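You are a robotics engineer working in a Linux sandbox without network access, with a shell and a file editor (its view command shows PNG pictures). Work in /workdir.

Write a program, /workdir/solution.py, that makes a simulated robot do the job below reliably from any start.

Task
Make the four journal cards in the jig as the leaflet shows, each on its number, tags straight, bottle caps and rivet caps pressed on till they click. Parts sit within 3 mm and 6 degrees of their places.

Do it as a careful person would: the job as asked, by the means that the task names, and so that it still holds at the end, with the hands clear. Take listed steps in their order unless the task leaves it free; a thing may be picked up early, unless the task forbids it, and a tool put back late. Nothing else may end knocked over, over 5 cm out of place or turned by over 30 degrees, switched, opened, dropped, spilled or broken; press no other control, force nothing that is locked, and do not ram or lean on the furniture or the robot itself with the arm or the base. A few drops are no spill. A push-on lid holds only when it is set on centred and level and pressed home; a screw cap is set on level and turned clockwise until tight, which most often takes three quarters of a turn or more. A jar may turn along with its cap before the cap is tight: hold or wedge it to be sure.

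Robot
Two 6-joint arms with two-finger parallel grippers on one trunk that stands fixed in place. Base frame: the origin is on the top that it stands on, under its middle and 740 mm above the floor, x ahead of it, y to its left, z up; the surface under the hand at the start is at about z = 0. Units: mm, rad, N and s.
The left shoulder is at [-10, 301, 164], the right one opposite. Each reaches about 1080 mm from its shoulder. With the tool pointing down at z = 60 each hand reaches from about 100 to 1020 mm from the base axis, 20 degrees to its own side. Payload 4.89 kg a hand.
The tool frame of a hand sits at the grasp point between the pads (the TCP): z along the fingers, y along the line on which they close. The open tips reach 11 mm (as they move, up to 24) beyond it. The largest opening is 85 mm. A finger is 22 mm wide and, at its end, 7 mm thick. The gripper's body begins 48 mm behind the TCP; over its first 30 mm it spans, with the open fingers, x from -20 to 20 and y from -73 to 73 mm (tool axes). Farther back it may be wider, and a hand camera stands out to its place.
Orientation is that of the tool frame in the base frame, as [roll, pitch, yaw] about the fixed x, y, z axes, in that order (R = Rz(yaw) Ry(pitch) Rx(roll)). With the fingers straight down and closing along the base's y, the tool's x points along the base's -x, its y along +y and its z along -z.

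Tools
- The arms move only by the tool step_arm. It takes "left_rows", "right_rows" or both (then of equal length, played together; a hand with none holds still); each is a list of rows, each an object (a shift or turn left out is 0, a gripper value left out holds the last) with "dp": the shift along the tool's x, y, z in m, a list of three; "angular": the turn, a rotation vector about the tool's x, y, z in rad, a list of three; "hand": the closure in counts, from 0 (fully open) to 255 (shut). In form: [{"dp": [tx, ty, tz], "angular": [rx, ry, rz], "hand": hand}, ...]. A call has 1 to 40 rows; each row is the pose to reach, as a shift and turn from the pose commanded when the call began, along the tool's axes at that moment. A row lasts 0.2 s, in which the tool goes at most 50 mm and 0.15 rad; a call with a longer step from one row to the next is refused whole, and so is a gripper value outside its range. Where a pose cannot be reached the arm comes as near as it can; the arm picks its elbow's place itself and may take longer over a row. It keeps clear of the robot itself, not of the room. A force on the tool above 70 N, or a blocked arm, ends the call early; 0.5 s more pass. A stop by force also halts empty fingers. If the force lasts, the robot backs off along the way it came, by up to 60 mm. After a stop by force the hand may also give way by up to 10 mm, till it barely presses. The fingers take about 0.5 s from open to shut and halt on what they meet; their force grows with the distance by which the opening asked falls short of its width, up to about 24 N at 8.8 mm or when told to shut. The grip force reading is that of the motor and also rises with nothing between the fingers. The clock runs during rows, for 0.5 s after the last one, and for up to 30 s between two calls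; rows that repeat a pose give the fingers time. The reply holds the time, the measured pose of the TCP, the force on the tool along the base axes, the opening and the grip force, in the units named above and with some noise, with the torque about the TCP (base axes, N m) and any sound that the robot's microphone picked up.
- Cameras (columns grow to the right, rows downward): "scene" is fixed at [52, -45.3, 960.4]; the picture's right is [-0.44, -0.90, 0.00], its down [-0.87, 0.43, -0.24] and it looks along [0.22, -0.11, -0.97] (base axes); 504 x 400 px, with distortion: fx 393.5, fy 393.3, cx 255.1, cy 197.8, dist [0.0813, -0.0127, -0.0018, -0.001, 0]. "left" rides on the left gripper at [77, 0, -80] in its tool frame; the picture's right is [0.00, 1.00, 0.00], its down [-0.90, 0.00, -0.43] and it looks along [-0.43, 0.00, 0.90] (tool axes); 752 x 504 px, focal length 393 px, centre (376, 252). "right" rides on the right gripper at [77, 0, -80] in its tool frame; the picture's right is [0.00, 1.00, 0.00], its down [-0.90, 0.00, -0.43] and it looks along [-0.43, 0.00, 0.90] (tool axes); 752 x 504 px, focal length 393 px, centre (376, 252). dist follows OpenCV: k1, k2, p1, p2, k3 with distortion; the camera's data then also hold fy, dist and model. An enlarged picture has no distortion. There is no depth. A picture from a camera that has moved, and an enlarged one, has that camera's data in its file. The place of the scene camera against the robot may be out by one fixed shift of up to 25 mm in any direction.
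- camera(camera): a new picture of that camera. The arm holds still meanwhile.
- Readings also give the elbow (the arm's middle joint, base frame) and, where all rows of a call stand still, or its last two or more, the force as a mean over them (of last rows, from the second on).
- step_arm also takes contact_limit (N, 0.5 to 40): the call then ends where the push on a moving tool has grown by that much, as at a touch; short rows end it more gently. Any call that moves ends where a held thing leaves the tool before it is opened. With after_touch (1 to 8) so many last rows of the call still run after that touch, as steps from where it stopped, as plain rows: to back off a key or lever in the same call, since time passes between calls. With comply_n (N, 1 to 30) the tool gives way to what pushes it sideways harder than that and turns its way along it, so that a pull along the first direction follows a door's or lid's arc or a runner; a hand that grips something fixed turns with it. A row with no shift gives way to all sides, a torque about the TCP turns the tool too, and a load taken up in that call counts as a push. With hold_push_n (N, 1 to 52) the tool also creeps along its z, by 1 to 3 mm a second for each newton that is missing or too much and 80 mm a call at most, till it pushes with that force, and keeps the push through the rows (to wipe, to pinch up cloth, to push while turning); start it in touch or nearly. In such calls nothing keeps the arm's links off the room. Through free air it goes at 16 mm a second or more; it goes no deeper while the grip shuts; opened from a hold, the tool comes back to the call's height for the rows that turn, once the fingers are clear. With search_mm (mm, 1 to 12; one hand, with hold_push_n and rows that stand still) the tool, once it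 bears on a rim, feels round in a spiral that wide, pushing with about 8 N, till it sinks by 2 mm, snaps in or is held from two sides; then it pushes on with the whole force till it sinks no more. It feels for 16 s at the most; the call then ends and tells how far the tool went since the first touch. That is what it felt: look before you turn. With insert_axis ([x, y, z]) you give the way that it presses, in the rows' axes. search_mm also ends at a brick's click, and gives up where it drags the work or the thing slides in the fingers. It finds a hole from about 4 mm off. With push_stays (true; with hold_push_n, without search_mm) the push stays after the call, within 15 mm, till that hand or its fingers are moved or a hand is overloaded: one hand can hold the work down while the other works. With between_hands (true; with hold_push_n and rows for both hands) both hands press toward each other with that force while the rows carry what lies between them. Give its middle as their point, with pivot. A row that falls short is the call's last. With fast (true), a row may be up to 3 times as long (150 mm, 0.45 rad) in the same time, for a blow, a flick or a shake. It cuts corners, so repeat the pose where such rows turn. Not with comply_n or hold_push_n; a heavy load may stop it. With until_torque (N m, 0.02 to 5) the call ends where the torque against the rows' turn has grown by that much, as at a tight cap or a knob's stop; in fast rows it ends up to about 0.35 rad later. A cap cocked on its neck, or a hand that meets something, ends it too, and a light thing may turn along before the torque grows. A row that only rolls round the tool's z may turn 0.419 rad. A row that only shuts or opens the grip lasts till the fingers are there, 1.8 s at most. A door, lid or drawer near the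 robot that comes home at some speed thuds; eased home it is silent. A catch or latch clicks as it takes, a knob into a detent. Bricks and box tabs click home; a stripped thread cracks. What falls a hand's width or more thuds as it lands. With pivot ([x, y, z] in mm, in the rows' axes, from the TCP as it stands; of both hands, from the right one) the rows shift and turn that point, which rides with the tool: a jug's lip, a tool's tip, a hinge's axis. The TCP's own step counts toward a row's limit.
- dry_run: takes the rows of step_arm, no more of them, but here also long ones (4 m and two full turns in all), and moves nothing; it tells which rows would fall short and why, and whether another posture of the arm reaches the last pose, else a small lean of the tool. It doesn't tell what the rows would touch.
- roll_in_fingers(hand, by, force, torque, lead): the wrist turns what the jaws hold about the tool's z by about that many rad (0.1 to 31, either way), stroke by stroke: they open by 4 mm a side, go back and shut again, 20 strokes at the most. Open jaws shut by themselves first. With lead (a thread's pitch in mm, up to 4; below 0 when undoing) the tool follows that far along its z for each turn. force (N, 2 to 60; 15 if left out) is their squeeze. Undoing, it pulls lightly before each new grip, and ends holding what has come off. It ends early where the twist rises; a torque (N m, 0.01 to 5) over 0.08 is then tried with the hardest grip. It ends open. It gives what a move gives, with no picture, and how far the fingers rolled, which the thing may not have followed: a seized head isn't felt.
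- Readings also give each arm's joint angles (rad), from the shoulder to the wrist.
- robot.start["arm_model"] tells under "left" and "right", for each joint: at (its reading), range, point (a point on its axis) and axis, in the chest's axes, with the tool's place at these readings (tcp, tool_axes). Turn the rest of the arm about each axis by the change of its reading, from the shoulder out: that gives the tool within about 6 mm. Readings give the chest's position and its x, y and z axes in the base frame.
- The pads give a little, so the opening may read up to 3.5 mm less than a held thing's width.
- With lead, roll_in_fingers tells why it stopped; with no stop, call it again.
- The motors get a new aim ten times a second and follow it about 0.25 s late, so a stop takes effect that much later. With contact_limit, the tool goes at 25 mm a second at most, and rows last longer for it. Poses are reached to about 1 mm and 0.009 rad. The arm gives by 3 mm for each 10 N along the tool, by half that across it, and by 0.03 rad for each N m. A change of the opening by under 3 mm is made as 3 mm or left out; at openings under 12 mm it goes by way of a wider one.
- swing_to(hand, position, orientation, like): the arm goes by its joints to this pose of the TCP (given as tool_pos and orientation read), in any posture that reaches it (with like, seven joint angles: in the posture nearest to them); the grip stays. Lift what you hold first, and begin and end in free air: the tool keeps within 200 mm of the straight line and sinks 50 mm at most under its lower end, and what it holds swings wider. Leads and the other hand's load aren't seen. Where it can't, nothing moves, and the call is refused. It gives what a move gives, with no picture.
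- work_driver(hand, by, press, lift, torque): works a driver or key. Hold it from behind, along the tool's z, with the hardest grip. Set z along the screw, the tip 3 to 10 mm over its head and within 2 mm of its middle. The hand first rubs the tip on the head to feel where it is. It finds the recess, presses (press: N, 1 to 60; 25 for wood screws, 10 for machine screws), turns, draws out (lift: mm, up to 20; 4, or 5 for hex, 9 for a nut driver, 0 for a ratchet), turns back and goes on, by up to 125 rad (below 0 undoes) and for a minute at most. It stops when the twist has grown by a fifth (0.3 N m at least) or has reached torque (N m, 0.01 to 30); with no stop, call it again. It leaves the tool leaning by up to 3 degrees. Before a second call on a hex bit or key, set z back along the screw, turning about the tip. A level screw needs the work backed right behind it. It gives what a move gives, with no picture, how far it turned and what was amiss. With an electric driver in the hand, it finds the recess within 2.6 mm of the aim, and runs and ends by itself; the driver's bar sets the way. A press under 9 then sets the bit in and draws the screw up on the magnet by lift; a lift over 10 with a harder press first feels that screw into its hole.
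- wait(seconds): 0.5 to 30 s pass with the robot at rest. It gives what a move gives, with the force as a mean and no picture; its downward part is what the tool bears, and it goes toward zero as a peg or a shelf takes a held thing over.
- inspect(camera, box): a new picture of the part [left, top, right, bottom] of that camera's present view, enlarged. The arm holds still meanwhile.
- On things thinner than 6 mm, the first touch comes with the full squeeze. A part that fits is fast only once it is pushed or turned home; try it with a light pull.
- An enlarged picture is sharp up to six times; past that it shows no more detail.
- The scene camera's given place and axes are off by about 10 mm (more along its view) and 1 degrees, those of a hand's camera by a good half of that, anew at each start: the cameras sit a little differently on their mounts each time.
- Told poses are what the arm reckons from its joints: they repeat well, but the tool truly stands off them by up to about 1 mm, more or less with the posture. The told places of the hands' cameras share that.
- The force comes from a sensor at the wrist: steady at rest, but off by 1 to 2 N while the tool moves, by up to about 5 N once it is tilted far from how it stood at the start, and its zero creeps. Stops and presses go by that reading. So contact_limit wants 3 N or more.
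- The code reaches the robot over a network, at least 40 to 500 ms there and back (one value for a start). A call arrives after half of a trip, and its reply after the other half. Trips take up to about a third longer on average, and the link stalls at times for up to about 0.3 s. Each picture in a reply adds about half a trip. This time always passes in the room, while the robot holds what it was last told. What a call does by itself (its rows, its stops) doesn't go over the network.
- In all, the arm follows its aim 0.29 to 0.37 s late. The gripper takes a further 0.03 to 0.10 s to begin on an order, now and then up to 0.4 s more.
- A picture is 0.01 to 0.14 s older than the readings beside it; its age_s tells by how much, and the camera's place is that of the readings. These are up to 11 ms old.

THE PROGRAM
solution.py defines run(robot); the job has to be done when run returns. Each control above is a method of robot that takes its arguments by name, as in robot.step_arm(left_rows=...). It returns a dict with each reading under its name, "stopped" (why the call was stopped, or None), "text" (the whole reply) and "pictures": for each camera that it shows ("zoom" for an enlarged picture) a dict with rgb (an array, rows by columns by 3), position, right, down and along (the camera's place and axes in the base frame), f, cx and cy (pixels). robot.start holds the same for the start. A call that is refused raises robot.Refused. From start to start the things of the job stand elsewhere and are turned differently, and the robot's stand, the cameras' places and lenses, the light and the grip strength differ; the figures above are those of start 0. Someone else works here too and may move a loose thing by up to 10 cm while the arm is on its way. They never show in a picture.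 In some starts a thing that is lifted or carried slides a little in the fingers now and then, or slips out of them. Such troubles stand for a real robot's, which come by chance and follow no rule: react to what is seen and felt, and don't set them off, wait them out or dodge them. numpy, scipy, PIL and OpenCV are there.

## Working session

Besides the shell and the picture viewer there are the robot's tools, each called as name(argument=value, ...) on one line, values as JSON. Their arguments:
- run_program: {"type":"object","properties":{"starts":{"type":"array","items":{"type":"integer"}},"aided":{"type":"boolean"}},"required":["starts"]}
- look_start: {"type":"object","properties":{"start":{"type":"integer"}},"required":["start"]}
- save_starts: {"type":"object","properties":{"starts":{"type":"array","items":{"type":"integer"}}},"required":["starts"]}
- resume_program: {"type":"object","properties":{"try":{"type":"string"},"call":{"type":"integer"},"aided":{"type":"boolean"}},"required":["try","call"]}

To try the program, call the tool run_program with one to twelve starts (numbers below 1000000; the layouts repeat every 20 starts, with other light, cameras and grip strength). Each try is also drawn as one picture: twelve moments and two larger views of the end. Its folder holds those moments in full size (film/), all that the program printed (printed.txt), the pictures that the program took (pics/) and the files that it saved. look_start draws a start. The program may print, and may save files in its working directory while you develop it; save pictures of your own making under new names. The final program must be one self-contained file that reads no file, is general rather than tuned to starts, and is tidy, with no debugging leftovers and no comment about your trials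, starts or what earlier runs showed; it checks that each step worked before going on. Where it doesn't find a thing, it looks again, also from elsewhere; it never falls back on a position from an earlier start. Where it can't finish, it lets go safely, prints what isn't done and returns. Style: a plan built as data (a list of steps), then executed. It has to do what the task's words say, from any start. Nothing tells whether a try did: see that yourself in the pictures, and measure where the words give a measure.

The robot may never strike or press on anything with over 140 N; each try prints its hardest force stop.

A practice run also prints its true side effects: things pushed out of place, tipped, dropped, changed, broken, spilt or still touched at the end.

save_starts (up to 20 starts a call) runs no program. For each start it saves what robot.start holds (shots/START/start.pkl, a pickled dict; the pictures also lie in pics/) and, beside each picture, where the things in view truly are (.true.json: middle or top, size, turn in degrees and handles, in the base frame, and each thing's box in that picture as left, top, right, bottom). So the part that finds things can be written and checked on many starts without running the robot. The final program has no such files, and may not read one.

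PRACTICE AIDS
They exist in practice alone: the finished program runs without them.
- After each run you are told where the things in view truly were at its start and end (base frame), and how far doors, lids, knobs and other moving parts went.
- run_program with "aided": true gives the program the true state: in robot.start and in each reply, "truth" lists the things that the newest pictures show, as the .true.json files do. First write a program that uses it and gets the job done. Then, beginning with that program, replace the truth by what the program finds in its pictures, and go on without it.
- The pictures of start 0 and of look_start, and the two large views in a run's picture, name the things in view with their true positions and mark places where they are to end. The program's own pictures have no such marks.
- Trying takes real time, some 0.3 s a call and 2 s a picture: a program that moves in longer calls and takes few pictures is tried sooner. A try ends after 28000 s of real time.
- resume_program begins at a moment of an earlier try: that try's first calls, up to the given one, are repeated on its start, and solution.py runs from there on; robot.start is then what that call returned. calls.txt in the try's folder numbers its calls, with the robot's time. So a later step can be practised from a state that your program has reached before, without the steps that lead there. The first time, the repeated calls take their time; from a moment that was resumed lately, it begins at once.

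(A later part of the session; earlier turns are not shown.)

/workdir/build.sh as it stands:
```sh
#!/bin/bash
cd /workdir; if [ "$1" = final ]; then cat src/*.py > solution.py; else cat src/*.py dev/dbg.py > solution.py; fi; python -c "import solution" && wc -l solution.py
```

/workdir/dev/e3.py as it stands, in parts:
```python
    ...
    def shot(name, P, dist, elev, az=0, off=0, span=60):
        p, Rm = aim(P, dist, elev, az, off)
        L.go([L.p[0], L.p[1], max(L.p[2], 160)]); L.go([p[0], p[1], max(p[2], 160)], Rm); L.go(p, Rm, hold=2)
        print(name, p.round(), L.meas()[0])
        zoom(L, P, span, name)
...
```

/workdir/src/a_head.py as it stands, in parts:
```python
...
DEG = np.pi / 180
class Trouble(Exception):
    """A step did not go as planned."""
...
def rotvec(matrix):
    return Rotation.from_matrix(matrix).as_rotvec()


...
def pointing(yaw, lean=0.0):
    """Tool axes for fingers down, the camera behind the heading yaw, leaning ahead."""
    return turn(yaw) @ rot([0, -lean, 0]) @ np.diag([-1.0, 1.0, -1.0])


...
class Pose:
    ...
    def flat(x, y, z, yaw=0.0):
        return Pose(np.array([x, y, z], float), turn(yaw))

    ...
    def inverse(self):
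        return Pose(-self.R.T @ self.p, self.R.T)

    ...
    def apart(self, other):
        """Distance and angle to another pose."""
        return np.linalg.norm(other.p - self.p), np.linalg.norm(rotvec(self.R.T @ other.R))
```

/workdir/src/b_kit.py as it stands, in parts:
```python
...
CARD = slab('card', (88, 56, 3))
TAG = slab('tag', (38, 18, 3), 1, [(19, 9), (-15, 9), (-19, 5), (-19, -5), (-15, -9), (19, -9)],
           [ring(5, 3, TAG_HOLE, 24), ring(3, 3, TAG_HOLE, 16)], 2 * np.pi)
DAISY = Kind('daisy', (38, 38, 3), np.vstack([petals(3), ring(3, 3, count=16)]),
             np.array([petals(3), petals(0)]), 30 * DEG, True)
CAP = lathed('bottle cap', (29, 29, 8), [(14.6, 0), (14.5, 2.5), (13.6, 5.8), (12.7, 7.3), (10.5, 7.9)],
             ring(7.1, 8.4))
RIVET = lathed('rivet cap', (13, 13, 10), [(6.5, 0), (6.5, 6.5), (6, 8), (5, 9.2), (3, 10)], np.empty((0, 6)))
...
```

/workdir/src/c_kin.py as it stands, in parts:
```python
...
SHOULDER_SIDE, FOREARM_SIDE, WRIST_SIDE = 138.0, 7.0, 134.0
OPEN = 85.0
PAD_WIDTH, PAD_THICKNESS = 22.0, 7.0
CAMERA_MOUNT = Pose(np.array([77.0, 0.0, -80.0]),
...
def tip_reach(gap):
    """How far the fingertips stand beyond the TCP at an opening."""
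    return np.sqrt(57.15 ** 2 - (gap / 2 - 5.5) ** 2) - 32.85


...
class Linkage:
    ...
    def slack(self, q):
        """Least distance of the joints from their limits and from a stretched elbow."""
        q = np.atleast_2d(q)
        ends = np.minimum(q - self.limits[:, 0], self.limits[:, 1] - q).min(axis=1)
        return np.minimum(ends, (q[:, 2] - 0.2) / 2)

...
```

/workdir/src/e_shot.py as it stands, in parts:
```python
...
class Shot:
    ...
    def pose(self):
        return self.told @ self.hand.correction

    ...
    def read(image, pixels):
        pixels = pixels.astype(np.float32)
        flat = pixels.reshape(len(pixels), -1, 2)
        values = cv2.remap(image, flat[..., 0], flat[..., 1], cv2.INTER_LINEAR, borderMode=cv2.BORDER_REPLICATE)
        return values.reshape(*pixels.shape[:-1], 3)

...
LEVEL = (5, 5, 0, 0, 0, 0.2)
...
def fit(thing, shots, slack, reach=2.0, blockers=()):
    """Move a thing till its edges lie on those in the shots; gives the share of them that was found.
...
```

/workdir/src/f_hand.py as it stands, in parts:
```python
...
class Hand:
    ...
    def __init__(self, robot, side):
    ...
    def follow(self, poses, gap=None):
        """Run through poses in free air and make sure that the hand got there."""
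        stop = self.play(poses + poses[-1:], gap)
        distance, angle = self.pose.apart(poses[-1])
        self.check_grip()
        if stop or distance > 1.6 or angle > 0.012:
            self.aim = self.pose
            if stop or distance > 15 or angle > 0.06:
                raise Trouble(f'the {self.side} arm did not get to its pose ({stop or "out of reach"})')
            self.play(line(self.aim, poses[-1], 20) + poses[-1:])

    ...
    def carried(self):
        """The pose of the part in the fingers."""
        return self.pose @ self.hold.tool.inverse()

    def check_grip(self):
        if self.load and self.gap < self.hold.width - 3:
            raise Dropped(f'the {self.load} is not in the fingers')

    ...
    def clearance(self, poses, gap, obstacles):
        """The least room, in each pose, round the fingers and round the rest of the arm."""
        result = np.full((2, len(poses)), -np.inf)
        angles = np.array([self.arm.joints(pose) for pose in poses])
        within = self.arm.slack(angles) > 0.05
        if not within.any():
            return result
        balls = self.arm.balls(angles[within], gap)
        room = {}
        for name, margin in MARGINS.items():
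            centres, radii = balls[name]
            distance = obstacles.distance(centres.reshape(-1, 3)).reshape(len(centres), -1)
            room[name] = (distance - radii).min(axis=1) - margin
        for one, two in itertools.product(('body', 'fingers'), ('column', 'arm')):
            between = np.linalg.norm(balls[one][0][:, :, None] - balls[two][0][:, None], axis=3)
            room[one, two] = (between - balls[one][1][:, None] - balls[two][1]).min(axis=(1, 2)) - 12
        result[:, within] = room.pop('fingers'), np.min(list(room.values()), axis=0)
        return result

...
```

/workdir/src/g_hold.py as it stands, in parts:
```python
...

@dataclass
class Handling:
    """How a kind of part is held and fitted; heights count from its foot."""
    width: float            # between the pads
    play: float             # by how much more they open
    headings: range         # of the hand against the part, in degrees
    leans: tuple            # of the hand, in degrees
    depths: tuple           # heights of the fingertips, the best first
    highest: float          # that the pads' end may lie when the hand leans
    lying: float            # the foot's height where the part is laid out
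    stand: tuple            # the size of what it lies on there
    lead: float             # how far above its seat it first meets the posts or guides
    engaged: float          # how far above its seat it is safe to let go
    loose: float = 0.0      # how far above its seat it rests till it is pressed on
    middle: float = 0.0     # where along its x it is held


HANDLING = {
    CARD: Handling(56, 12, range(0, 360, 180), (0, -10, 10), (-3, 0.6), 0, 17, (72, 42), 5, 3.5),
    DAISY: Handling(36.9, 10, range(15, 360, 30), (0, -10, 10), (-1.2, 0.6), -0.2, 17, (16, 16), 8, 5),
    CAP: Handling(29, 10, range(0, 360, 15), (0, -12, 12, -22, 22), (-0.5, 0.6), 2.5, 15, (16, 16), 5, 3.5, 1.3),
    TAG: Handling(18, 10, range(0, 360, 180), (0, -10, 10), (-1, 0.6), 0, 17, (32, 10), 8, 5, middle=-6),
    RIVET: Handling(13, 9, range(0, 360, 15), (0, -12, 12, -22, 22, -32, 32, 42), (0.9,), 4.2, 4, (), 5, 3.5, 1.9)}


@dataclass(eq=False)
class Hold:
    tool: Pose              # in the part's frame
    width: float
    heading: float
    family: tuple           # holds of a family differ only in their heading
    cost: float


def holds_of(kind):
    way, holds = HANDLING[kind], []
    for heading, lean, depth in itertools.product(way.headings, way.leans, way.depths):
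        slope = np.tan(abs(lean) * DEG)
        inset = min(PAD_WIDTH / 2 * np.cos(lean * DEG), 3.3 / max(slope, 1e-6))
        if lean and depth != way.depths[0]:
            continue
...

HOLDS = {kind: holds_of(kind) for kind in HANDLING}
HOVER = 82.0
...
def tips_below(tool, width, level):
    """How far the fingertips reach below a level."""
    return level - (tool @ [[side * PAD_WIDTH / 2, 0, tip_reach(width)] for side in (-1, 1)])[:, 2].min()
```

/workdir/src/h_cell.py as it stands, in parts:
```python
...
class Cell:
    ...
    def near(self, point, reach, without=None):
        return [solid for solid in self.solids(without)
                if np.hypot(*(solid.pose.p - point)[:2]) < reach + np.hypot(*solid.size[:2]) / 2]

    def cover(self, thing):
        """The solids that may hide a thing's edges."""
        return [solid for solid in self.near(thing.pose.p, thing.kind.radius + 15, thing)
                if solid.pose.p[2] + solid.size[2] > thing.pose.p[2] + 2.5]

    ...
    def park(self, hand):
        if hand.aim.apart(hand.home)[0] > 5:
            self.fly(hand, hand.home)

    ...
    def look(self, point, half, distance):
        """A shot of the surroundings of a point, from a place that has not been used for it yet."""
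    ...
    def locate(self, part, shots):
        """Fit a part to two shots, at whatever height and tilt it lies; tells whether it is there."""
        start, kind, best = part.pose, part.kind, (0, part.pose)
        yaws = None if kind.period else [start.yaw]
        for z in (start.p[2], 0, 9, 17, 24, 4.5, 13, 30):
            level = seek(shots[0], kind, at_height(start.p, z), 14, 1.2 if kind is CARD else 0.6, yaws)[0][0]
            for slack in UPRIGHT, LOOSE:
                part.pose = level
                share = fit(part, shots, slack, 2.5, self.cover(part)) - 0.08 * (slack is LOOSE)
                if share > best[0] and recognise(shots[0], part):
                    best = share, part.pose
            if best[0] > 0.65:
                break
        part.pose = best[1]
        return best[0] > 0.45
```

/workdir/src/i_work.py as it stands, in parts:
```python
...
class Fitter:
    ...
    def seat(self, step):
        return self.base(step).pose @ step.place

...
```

```bash
cd /workdir; python - <<'E'
import re
def sub(f, a, b):
    s = open(f).read(); assert s.count(a) == 1, (f, a, s.count(a)); open(f, 'w').write(s.replace(a, b))
sub('src/c_kin.py', "        return np.minimum(ends, (q[:, 2] - 0.2) / 2)",
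    "        return np.min([ends, (q[:, 2] - 0.2) / 2, FOLDED - q[:, 2]], axis=0)")
sub('src/c_kin.py', '"""Least distance of the joints from their limits and from a stretched elbow."""', '"""Least distance of the joints from their limits and from a stretched or folded elbow."""')
sub('src/c_kin.py', "OPEN = 85.0\n", "FOLDED = 2.8\nOPEN = 85.0\n")
sub('src/f_hand.py', "min(axis=(1, 2)) - 12", "min(axis=(1, 2)) - 30")
sub('src/f_hand.py', """        self.check_grip()
        return bool(stop)
""", """        self.check_grip()
        if not stop and self.pose.apart(target)[0] > limit / 2 + 1:
            self.aim = self.pose
            raise Trouble(f'the {self.side} arm does not reach down there')
        return bool(stop)
""")
s = open('src/g_hold.py').read()
a, b = s.index('@dataclass\nclass Handling'), s.index('HOLDS = {')
s = s[:a] + '''@dataclass
class Handling:
    """How a kind of part is held and fitted; heights count from its foot."""
    width: float            # between the pads
    play: float             # by how much more they open
    headings: range         # of the hand against the part, in degrees
    leans: tuple            # of the hand to either side, in degrees
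    depths: tuple           # how low the fingertips go, and how high the pads' end may lie at the part; the best first
    lying: float            # the foot's height where the part is laid out
    stand: tuple            # the size of what it lies on there
    lead: float             # how far above its seat it first meets the posts or guides
    engaged: float          # how far above its seat it is safe to let go
    loose: float = 0.0      # how far above its seat it rests till it is pressed on
    middle: float = 0.0     # where along its x it is held


FLAT = (0.3, 1.1)
HANDLING = {
    CARD: Handling(56, 12, range(0, 360, 180), (5, 10), ((-3.5, -1), FLAT), 17, (72, 42), 5, 3.5),
    DAISY: Handling(36.9, 10, range(15, 360, 30), (4, 8, 14), ((-2.6, -1), FLAT), 17, (16, 16), 8, 5.5),
    CAP: Handling(29, 10, range(0, 360, 15), (4, 8, 14, 22), ((-2.4, -0.6), FLAT), 15, (16, 16), 5, 4.2, 1.3),
    TAG: Handling(18, 10, range(0, 360, 180), (4, 8, 14), ((-3, -1.4), FLAT), 17, (26, 8), 8, 5.5, middle=-6),
    RIVET: Handling(13, 9, range(0, 360, 15), (6, 12, 22, 32, 42), ((0.6, 3.6),), 4, (), 5, 4.2, 1.9)}


@dataclass(eq=False)
class Hold:
    tool: Pose              # in the part's frame
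    width: float
    heading: float
    family: tuple           # holds of a family differ only in their heading
    cost: float


def holds_of(kind):
    way, holds = HANDLING[kind], []
    leans = [0, *way.leans, *-np.array(way.leans)]
    for heading, lean, (rank, (lowest, highest)) in itertools.product(way.headings, leans, enumerate(way.depths)):
        side, axes, slope = np.sign(lean) or 1, pointing(0, lean * DEG), np.tan(abs(lean) * DEG)
        inset = min(PAD_WIDTH / 2 * np.cos(lean * DEG), (highest - lowest) / max(slope, 1e-6))
        if inset > 3:
            corner = np.array([-side * inset, 0, max(lowest, (lowest + highest - inset * slope) / 2 - 0.3)])
            tool = Pose(corner - axes @ [side * PAD_WIDTH / 2, 0, tip_reach(way.width)], axes)
            holds.append(Hold(Pose.flat(way.middle, 0, 0, heading * DEG) @ tool, way.width, heading * DEG,
                              (lean, lowest), abs(lean) / 5 + 4 * rank))
    return holds


''' + s[b:]
open('src/g_hold.py', 'w').write(s)
sub('src/g_hold.py', "corner = np.array([-side * inset, 0, max(lowest, (lowest + highest - inset * slope) / 2 - 0.3)])",
    "corner = np.array([-side * inset, 0, lowest + (highest - lowest - inset * slope) / 3 * (lowest < 0)])")
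sub('src/h_cell.py', """        part.pose = best[1]
        return best[0] > 0.45""", """        share, part.pose = best
        tops = [solid.pose.p[2] + solid.size[2] for solid in self.near(part.pose.p, 2, part)]
        level = min(tops, key=lambda top: abs(top - part.pose.p[2]))
        if abs(level - part.pose.p[2]) < 2.2 and part.pose.R[2, 2] > np.cos(4 * DEG):
            part.pose = Pose.flat(*part.pose.p[:2], level, part.pose.yaw)
            fit(part, shots, LEVEL, 1.5, self.cover(part))
        return share > 0.45""")
E
cat > dev/dbg.py <<'E'

import pickle, time, traceback, sys
_run = run
def run(robot):
    np.set_printoptions(precision=2, suppress=True, linewidth=200)
    log = open('log.txt', 'w'); G = globals(); state = dict(n=0, t=0, cell=None, truth=None); shots = []; known = {}
    def say(*a): print(f"[{state['n']} {state['t']:.0f}s]", *a, file=log, flush=True)
    def fmt(P): return f'{P.p} yaw {P.yaw/DEG:.1f} tilt {np.arccos(np.clip(P.R[2, 2], -1, 1))/DEG:.1f}'
    def tfmt(t): return f"{t['name']} {t['centre']} yaw {t['yaw']} tilt {t.get('tilt')}"
    def truth_near(p, name=''):
        ts = [t for t in state['truth'] or [] if 'centre' in t and name.split()[0] in t['name']]
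        return ' TRUE ' + tfmt(min(ts, key=lambda t: np.linalg.norm(t['centre'] - p))) if ts else ''
    class Spy:
        start, Refused = robot.start, robot.Refused
        def step_arm(s, **k):
            r = robot.step_arm(**k); state['n'] += 1; state['t'] = r['time_s']
            if r['stopped'] and 'as much as was asked' not in r['stopped']: say('   STOP', r['stopped'][:200])
            if r.get('heard'): say('   heard', r['heard'])
            for l in r['text'].split('\n'):
                if 'out of reach' in l: say('   ', l[:220])
            return r
        def inspect(s, **k):
            state['n'] += 1; r = robot.inspect(**k); state['truth'] = r.get('truth'); return r
        def __getattr__(s, name):
            def call(**k):
                state['n'] += 1; return getattr(robot, name)(**k)
            return call
    def wrapm(owner, name, after=None, before=None):
        if owner is not None and not hasattr(owner, name): return
        old = G[name] if owner is None else getattr(owner, name)
        def new(*a, **k):
            b = before(*a, **k) if before else None
            r = old(*a, **k)
            if after: after(r, b, *a, **k)
            return r
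        G.__setitem__(name, new) if owner is None else setattr(owner, name, new)
    def init(s, *a):
        Exception.__init__(s, *a); h = state['cell'].active; say('!! TROUBLE', type(s).__name__, *a, '| gap', h.gap, 'at', h.pose.p); state['troubles'] = state.get('troubles', 0) + 1
    Trouble.__init__ = init
    def keep(s, b, h, *a):
        s.index = len(shots)
        shots.append(dict(rgb=None, told=(s.told.p, s.told.R), f=s.focal, middle=s.middle, side=h.side, gap=h.gap, tool=(h.pose.p, h.pose.R),
                          load=h.load and (h.load.kind.name, h.carried.p, h.carried.R), n=state['n'], truth=state['truth']))
    wrapm(Hand, 'shoot', keep)
    fits = []
    def onfit(r, b, t, sh, slack, *a):
        state['fit'] = r; fits.append((t.kind.name, [s.index for s in sh], slack, t.pose.p, t.pose.R, r, sys._getframe(2).f_code.co_name))
    wrapm(None, 'fit', onfit)
    def dump(name):
        c = state['cell']
        pickle.dump(dict(shots=shots, fits=fits, cal={h.side: (h.correction.p, h.correction.R, h.white) for h in c.hands}, tiles=c.tiles, ntall=len(c.tall),
                         things=[(t.kind.name, t.pose.p, t.pose.R, t.label) for t in c.loose + list(c.pockets.values()) + list(c.placed.values())],
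                         solids=[(s.pose.p, s.pose.R, s.size, s.round) for s in c.tall + c.low]), open(name, 'wb'))
    wrapm(Cell, '__init__', lambda r, b, c, *a: state.update(cell=c))
    wrapm(Cell, 'align', lambda r, b, c, h, j, o: say('align', h.side, h.aligned, h.correction.p, rotvec(h.correction.R)*1000, fmt(j.pose)))
    wrapm(Cell, 'survey', lambda r, b, c: (dump('survey.pkl'), say('survey', [sum(p.kind is k for p in c.loose) for k in HANDLING], [p.pose.p[:2].round().tolist() for p in c.loose if p.kind is RIVET])))
    wrapm(Cell, 'search', lambda r, b, *a: say('  search found', r, fmt(r.pose), truth_near(r.pose.p, r.kind.name), 'shot', len(shots)-1))
    wrapm(Cell, 'locate', lambda r, b, c, p, s: say('  locate', r, p, fmt(p.pose), 'was', b.p, 'shares', [round(float(f[5]), 2) for f in fits[b.k:]][:6], 'shots', [x.index for x in s], truth_near(p.pose.p, p.kind.name)),
          lambda c, p, s: (lambda P: (setattr(P, 'k', len(fits)), P)[1])(Pose(p.pose.p, p.pose.R)))
    wrapm(Fitter, 'perform', lambda r, b, f, s: r and say('== FAILED', s, r), lambda f, s: say('==', s))
    wrapm(Fitter, 'choose', lambda r, b, *a: say('  choose', r[0].side, round(r[1].heading/DEG), np.array(r[1].family), 'spin', round(r[2]/DEG)))
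    wrapm(Fitter, 'take', lambda r, b, *a: say('  taken gap', r[0].gap))
    def gauged(r, b, f, h, shot):
        say('  gauge d_tool', h.pose.R.T @ (h.carried.p - b.p), 'rot', h.pose.R.T @ rotvec(h.carried.R @ b.R.T)/DEG, 'shares', [round(float(x[5]), 2) for x in fits[b.k:]], 'shot', shot.index, 'base', fits[b.k-1][3], round(float(fits[b.k-1][5]), 2), 'carried', fmt(h.carried), truth_near(h.carried.p, h.load.kind.name))
    wrapm(Fitter, 'gauge', gauged, lambda f, h, s: (lambda P: (setattr(P, 'k', len(fits)), P)[1])(h.carried))
    wrapm(Hand, 'settle', lambda r, b, h, t, *a: state.update(settled=(h.pose.p - t.p, state['n'] - b)), lambda *a: state['n'])
    wrapm(Hand, 'feel', lambda r, b, h, t, lim: say('  feel', lim, r, 'settled', *state['settled'], 'end', h.pose.p - t.p, 'z', h.pose.p[2], 'F', h.force))
    wrapm(Fitter, 'seated', lambda r, b, f, s, p: say('  seated', r, fmt(f.seat(s).inverse() @ p.pose), 'share', round(float(state['fit']), 2), 'shot', len(shots)-1, truth_near(p.pose.p, p.kind.name)))
    t = time.time()
    try:
        _run(Spy())
        if 'truth' in robot.start:
            c = state['cell']; c.viewpoints = []; mid = np.mean([p.pose.p for p in c.pockets.values()], axis=0)
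            s = c.look(mid, np.array([90, 110]), 330); c.park(c.active)
            for x in state['truth']:
                if 'centre' in x and np.abs(x['centre'] - mid)[:2].max() < 125: say('END', tfmt(x), x['foot_top_z'])
    except Exception: say(traceback.format_exc()); raise
    finally:
        dump('state.pkl')
        print('troubles', state.get('troubles', 0), 'real', round(time.time()-t))
E
./build.sh; python - <<'E'
exec(open('/workdir/dev/off.py').read())
for k,hs in HOLDS.items():
    print(k.name,len(hs))
    for h in hs:
        if h.heading==hs[0].heading: print('  ',h.family, (h.tool.p).round(2), round(tips_below(h.tool,h.width,0),2), h.cost)
E
```

```text
1552 solution.py
card 20
   (0, -3.5) [ 0.    0.   17.02] 2.67 0.0
   (0, 0.3) [ 0.    0.   19.98] -0.3 4.0
   (5, -3.5) [-1.72  0.   17.58] 2.99 1.0
   (5, 0.3) [ 0.1   0.   20.87] -0.3 5.0
   (10, -3.5) [-3.42  0.   17.99] 3.3 2.0
   (10, 0.3) [ 2.88  0.   21.6 ] -0.3 6.0
   (np.int64(-5), -3.5) [ 1.72  0.   17.58] 2.99 1.0
   (np.int64(-5), 0.3) [-0.1   0.   20.87] -0.3 5.0
   (np.int64(-10), -3.5) [ 3.42  0.   17.99] 3.3 2.0
   (np.int64(-10), 0.3) [-2.88  0.   21.6 ] -0.3 6.0
daisy 168
   (0, -2.6) [ 0.    0.   20.75] 2.07 0.0
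   (0, 0.3) [ 0.    0.   23.11] -0.3 4.0
   (4, -2.6) [-1.54 -0.41 21.2 ] 2.32 0.8
   (4, 0.3) [-1.54 -0.41 23.83] -0.3 4.8
   (8, -2.6) [-3.07 -0.82 21.55] 2.58 1.6
   (8, 0.3) [ 1.96  0.52 24.42] -0.3 5.6
   (14, -2.6) [-1.22 -0.33 22.2 ] 2.6 2.8
   (14, 0.3) [ 1.88  0.5  25.1 ] -0.3 6.8
   (np.int64(-4), -2.6) [ 1.54  0.41 21.2 ] 2.32 0.8
   (np.int64(-4), 0.3) [ 1.54  0.41 23.83] -0.3 4.8
   (np.int64(-8), -2.6) [ 3.07  0.82 21.55] 2.58 1.6
   (np.int64(-8), 0.3) [-1.96 -0.52 24.42] -0.3 5.6
   (np.int64(-14), -2.6) [ 1.22  0.33 22.2 ] 2.6 2.8
   (np.int64(-14), 0.3) [-1.88 -0.5  25.1 ] -0.3 6.8
bottle cap 384
   (0, -2.4) [ 0.    0.   21.79] 1.8 0.0
   (0, 0.3) [ 0.    0.   23.89] -0.3 4.0
   (4, -2.4) [-1.65  0.   22.24] 2.06 0.8
   (4, 0.3) [-1.65  0.   24.6 ] -0.3 4.8
   (8, -2.4) [-3.28  0.   22.58] 2.31 1.6
   (8, 0.3) [ 1.92  0.   25.19] -0.3 5.6
   (14, -2.4) [-2.25  0.   23.15] 2.4 2.8
   (14, 0.3) [ 1.76  0.   25.85] -0.3 6.8
   (22, -2.4) [-3.09  0.   23.59] 2.4 4.4
   (np.int64(-4), -2.4) [ 1.65  0.   22.24] 2.06 0.8
   (np.int64(-4), 0.3) [ 1.65  0.   24.6 ] -0.3 4.8
   (np.int64(-8), -2.4) [ 3.28  0.   22.58] 2.31 1.6
   (np.int64(-8), 0.3) [-1.92  0.   25.19] -0.3 5.6
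   (np.int64(-14), -2.4) [ 2.25  0.   23.15] 2.4 2.8
   (np.int64(-14), 0.3) [-1.76  0.   25.85] -0.3 6.8
   (np.int64(-22), -2.4) [ 3.09  0.   23.59] 2.4 4.4
tag 28
   (0, -3) [-6.    0.   21.73] 2.47 0.0
   (0, 0.3) [-6.    0.   24.49] -0.3 4.0
   (4, -3) [-7.69  0.   22.18] 2.72 0.8
   (4, 0.3) [-7.69  0.   25.2 ] -0.3 4.8
   (8, -3) [-9.37  0.   22.51] 2.98 1.6
   (8, 0.3) [-4.17  0.   25.79] -0.3 5.6
   (14, -3) [-7.6   0.   23.14] 3.0 2.8
   (14, 0.3) [-4.39  0.   26.44] -0.3 6.8
   (np.int64(-4), -3) [-4.31  0.   22.18] 2.72 0.8
   (np.int64(-4), 0.3) [-4.31  0.   25.2 ] -0.3 4.8
   (np.int64(-8), -3) [-2.63  0.   22.51] 2.98 1.6
   (np.int64(-8), 0.3) [-7.83  0.   25.79] -0.3 5.6
   (np.int64(-14), -3) [-4.4   0.   23.14] 3.0 2.8
   (np.int64(-14), 0.3) [-7.61  0.   26.44] -0.3 6.8
rivet cap 264
   (0, 0.6) [ 0.    0.   24.89] -0.6 0.0
   (6, 0.6) [-2.54  0.   25.91] -0.6 1.2
   (12, 0.6) [-5.05  0.   26.65] -0.6 2.4
   (22, 0.6) [-6.33  0.   27.24] -0.6 4.4
   (32, 0.6) [-8.34  0.   27.03] -0.6 6.4
   (42, 0.6) [-11.41   0.    26.01] -0.6 8.4
   (np.int64(-6), 0.6) [ 2.54  0.   25.91] -0.6 1.2
   (np.int64(-12), 0.6) [ 5.05  0.   26.65] -0.6 2.4
   (np.int64(-22), 0.6) [ 6.33  0.   27.24] -0.6 4.4
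   (np.int64(-32), 0.6) [ 8.34  0.   27.03] -0.6 6.4
   (np.int64(-42), 0.6) [11.41  0.   26.01] -0.6 8.4
```

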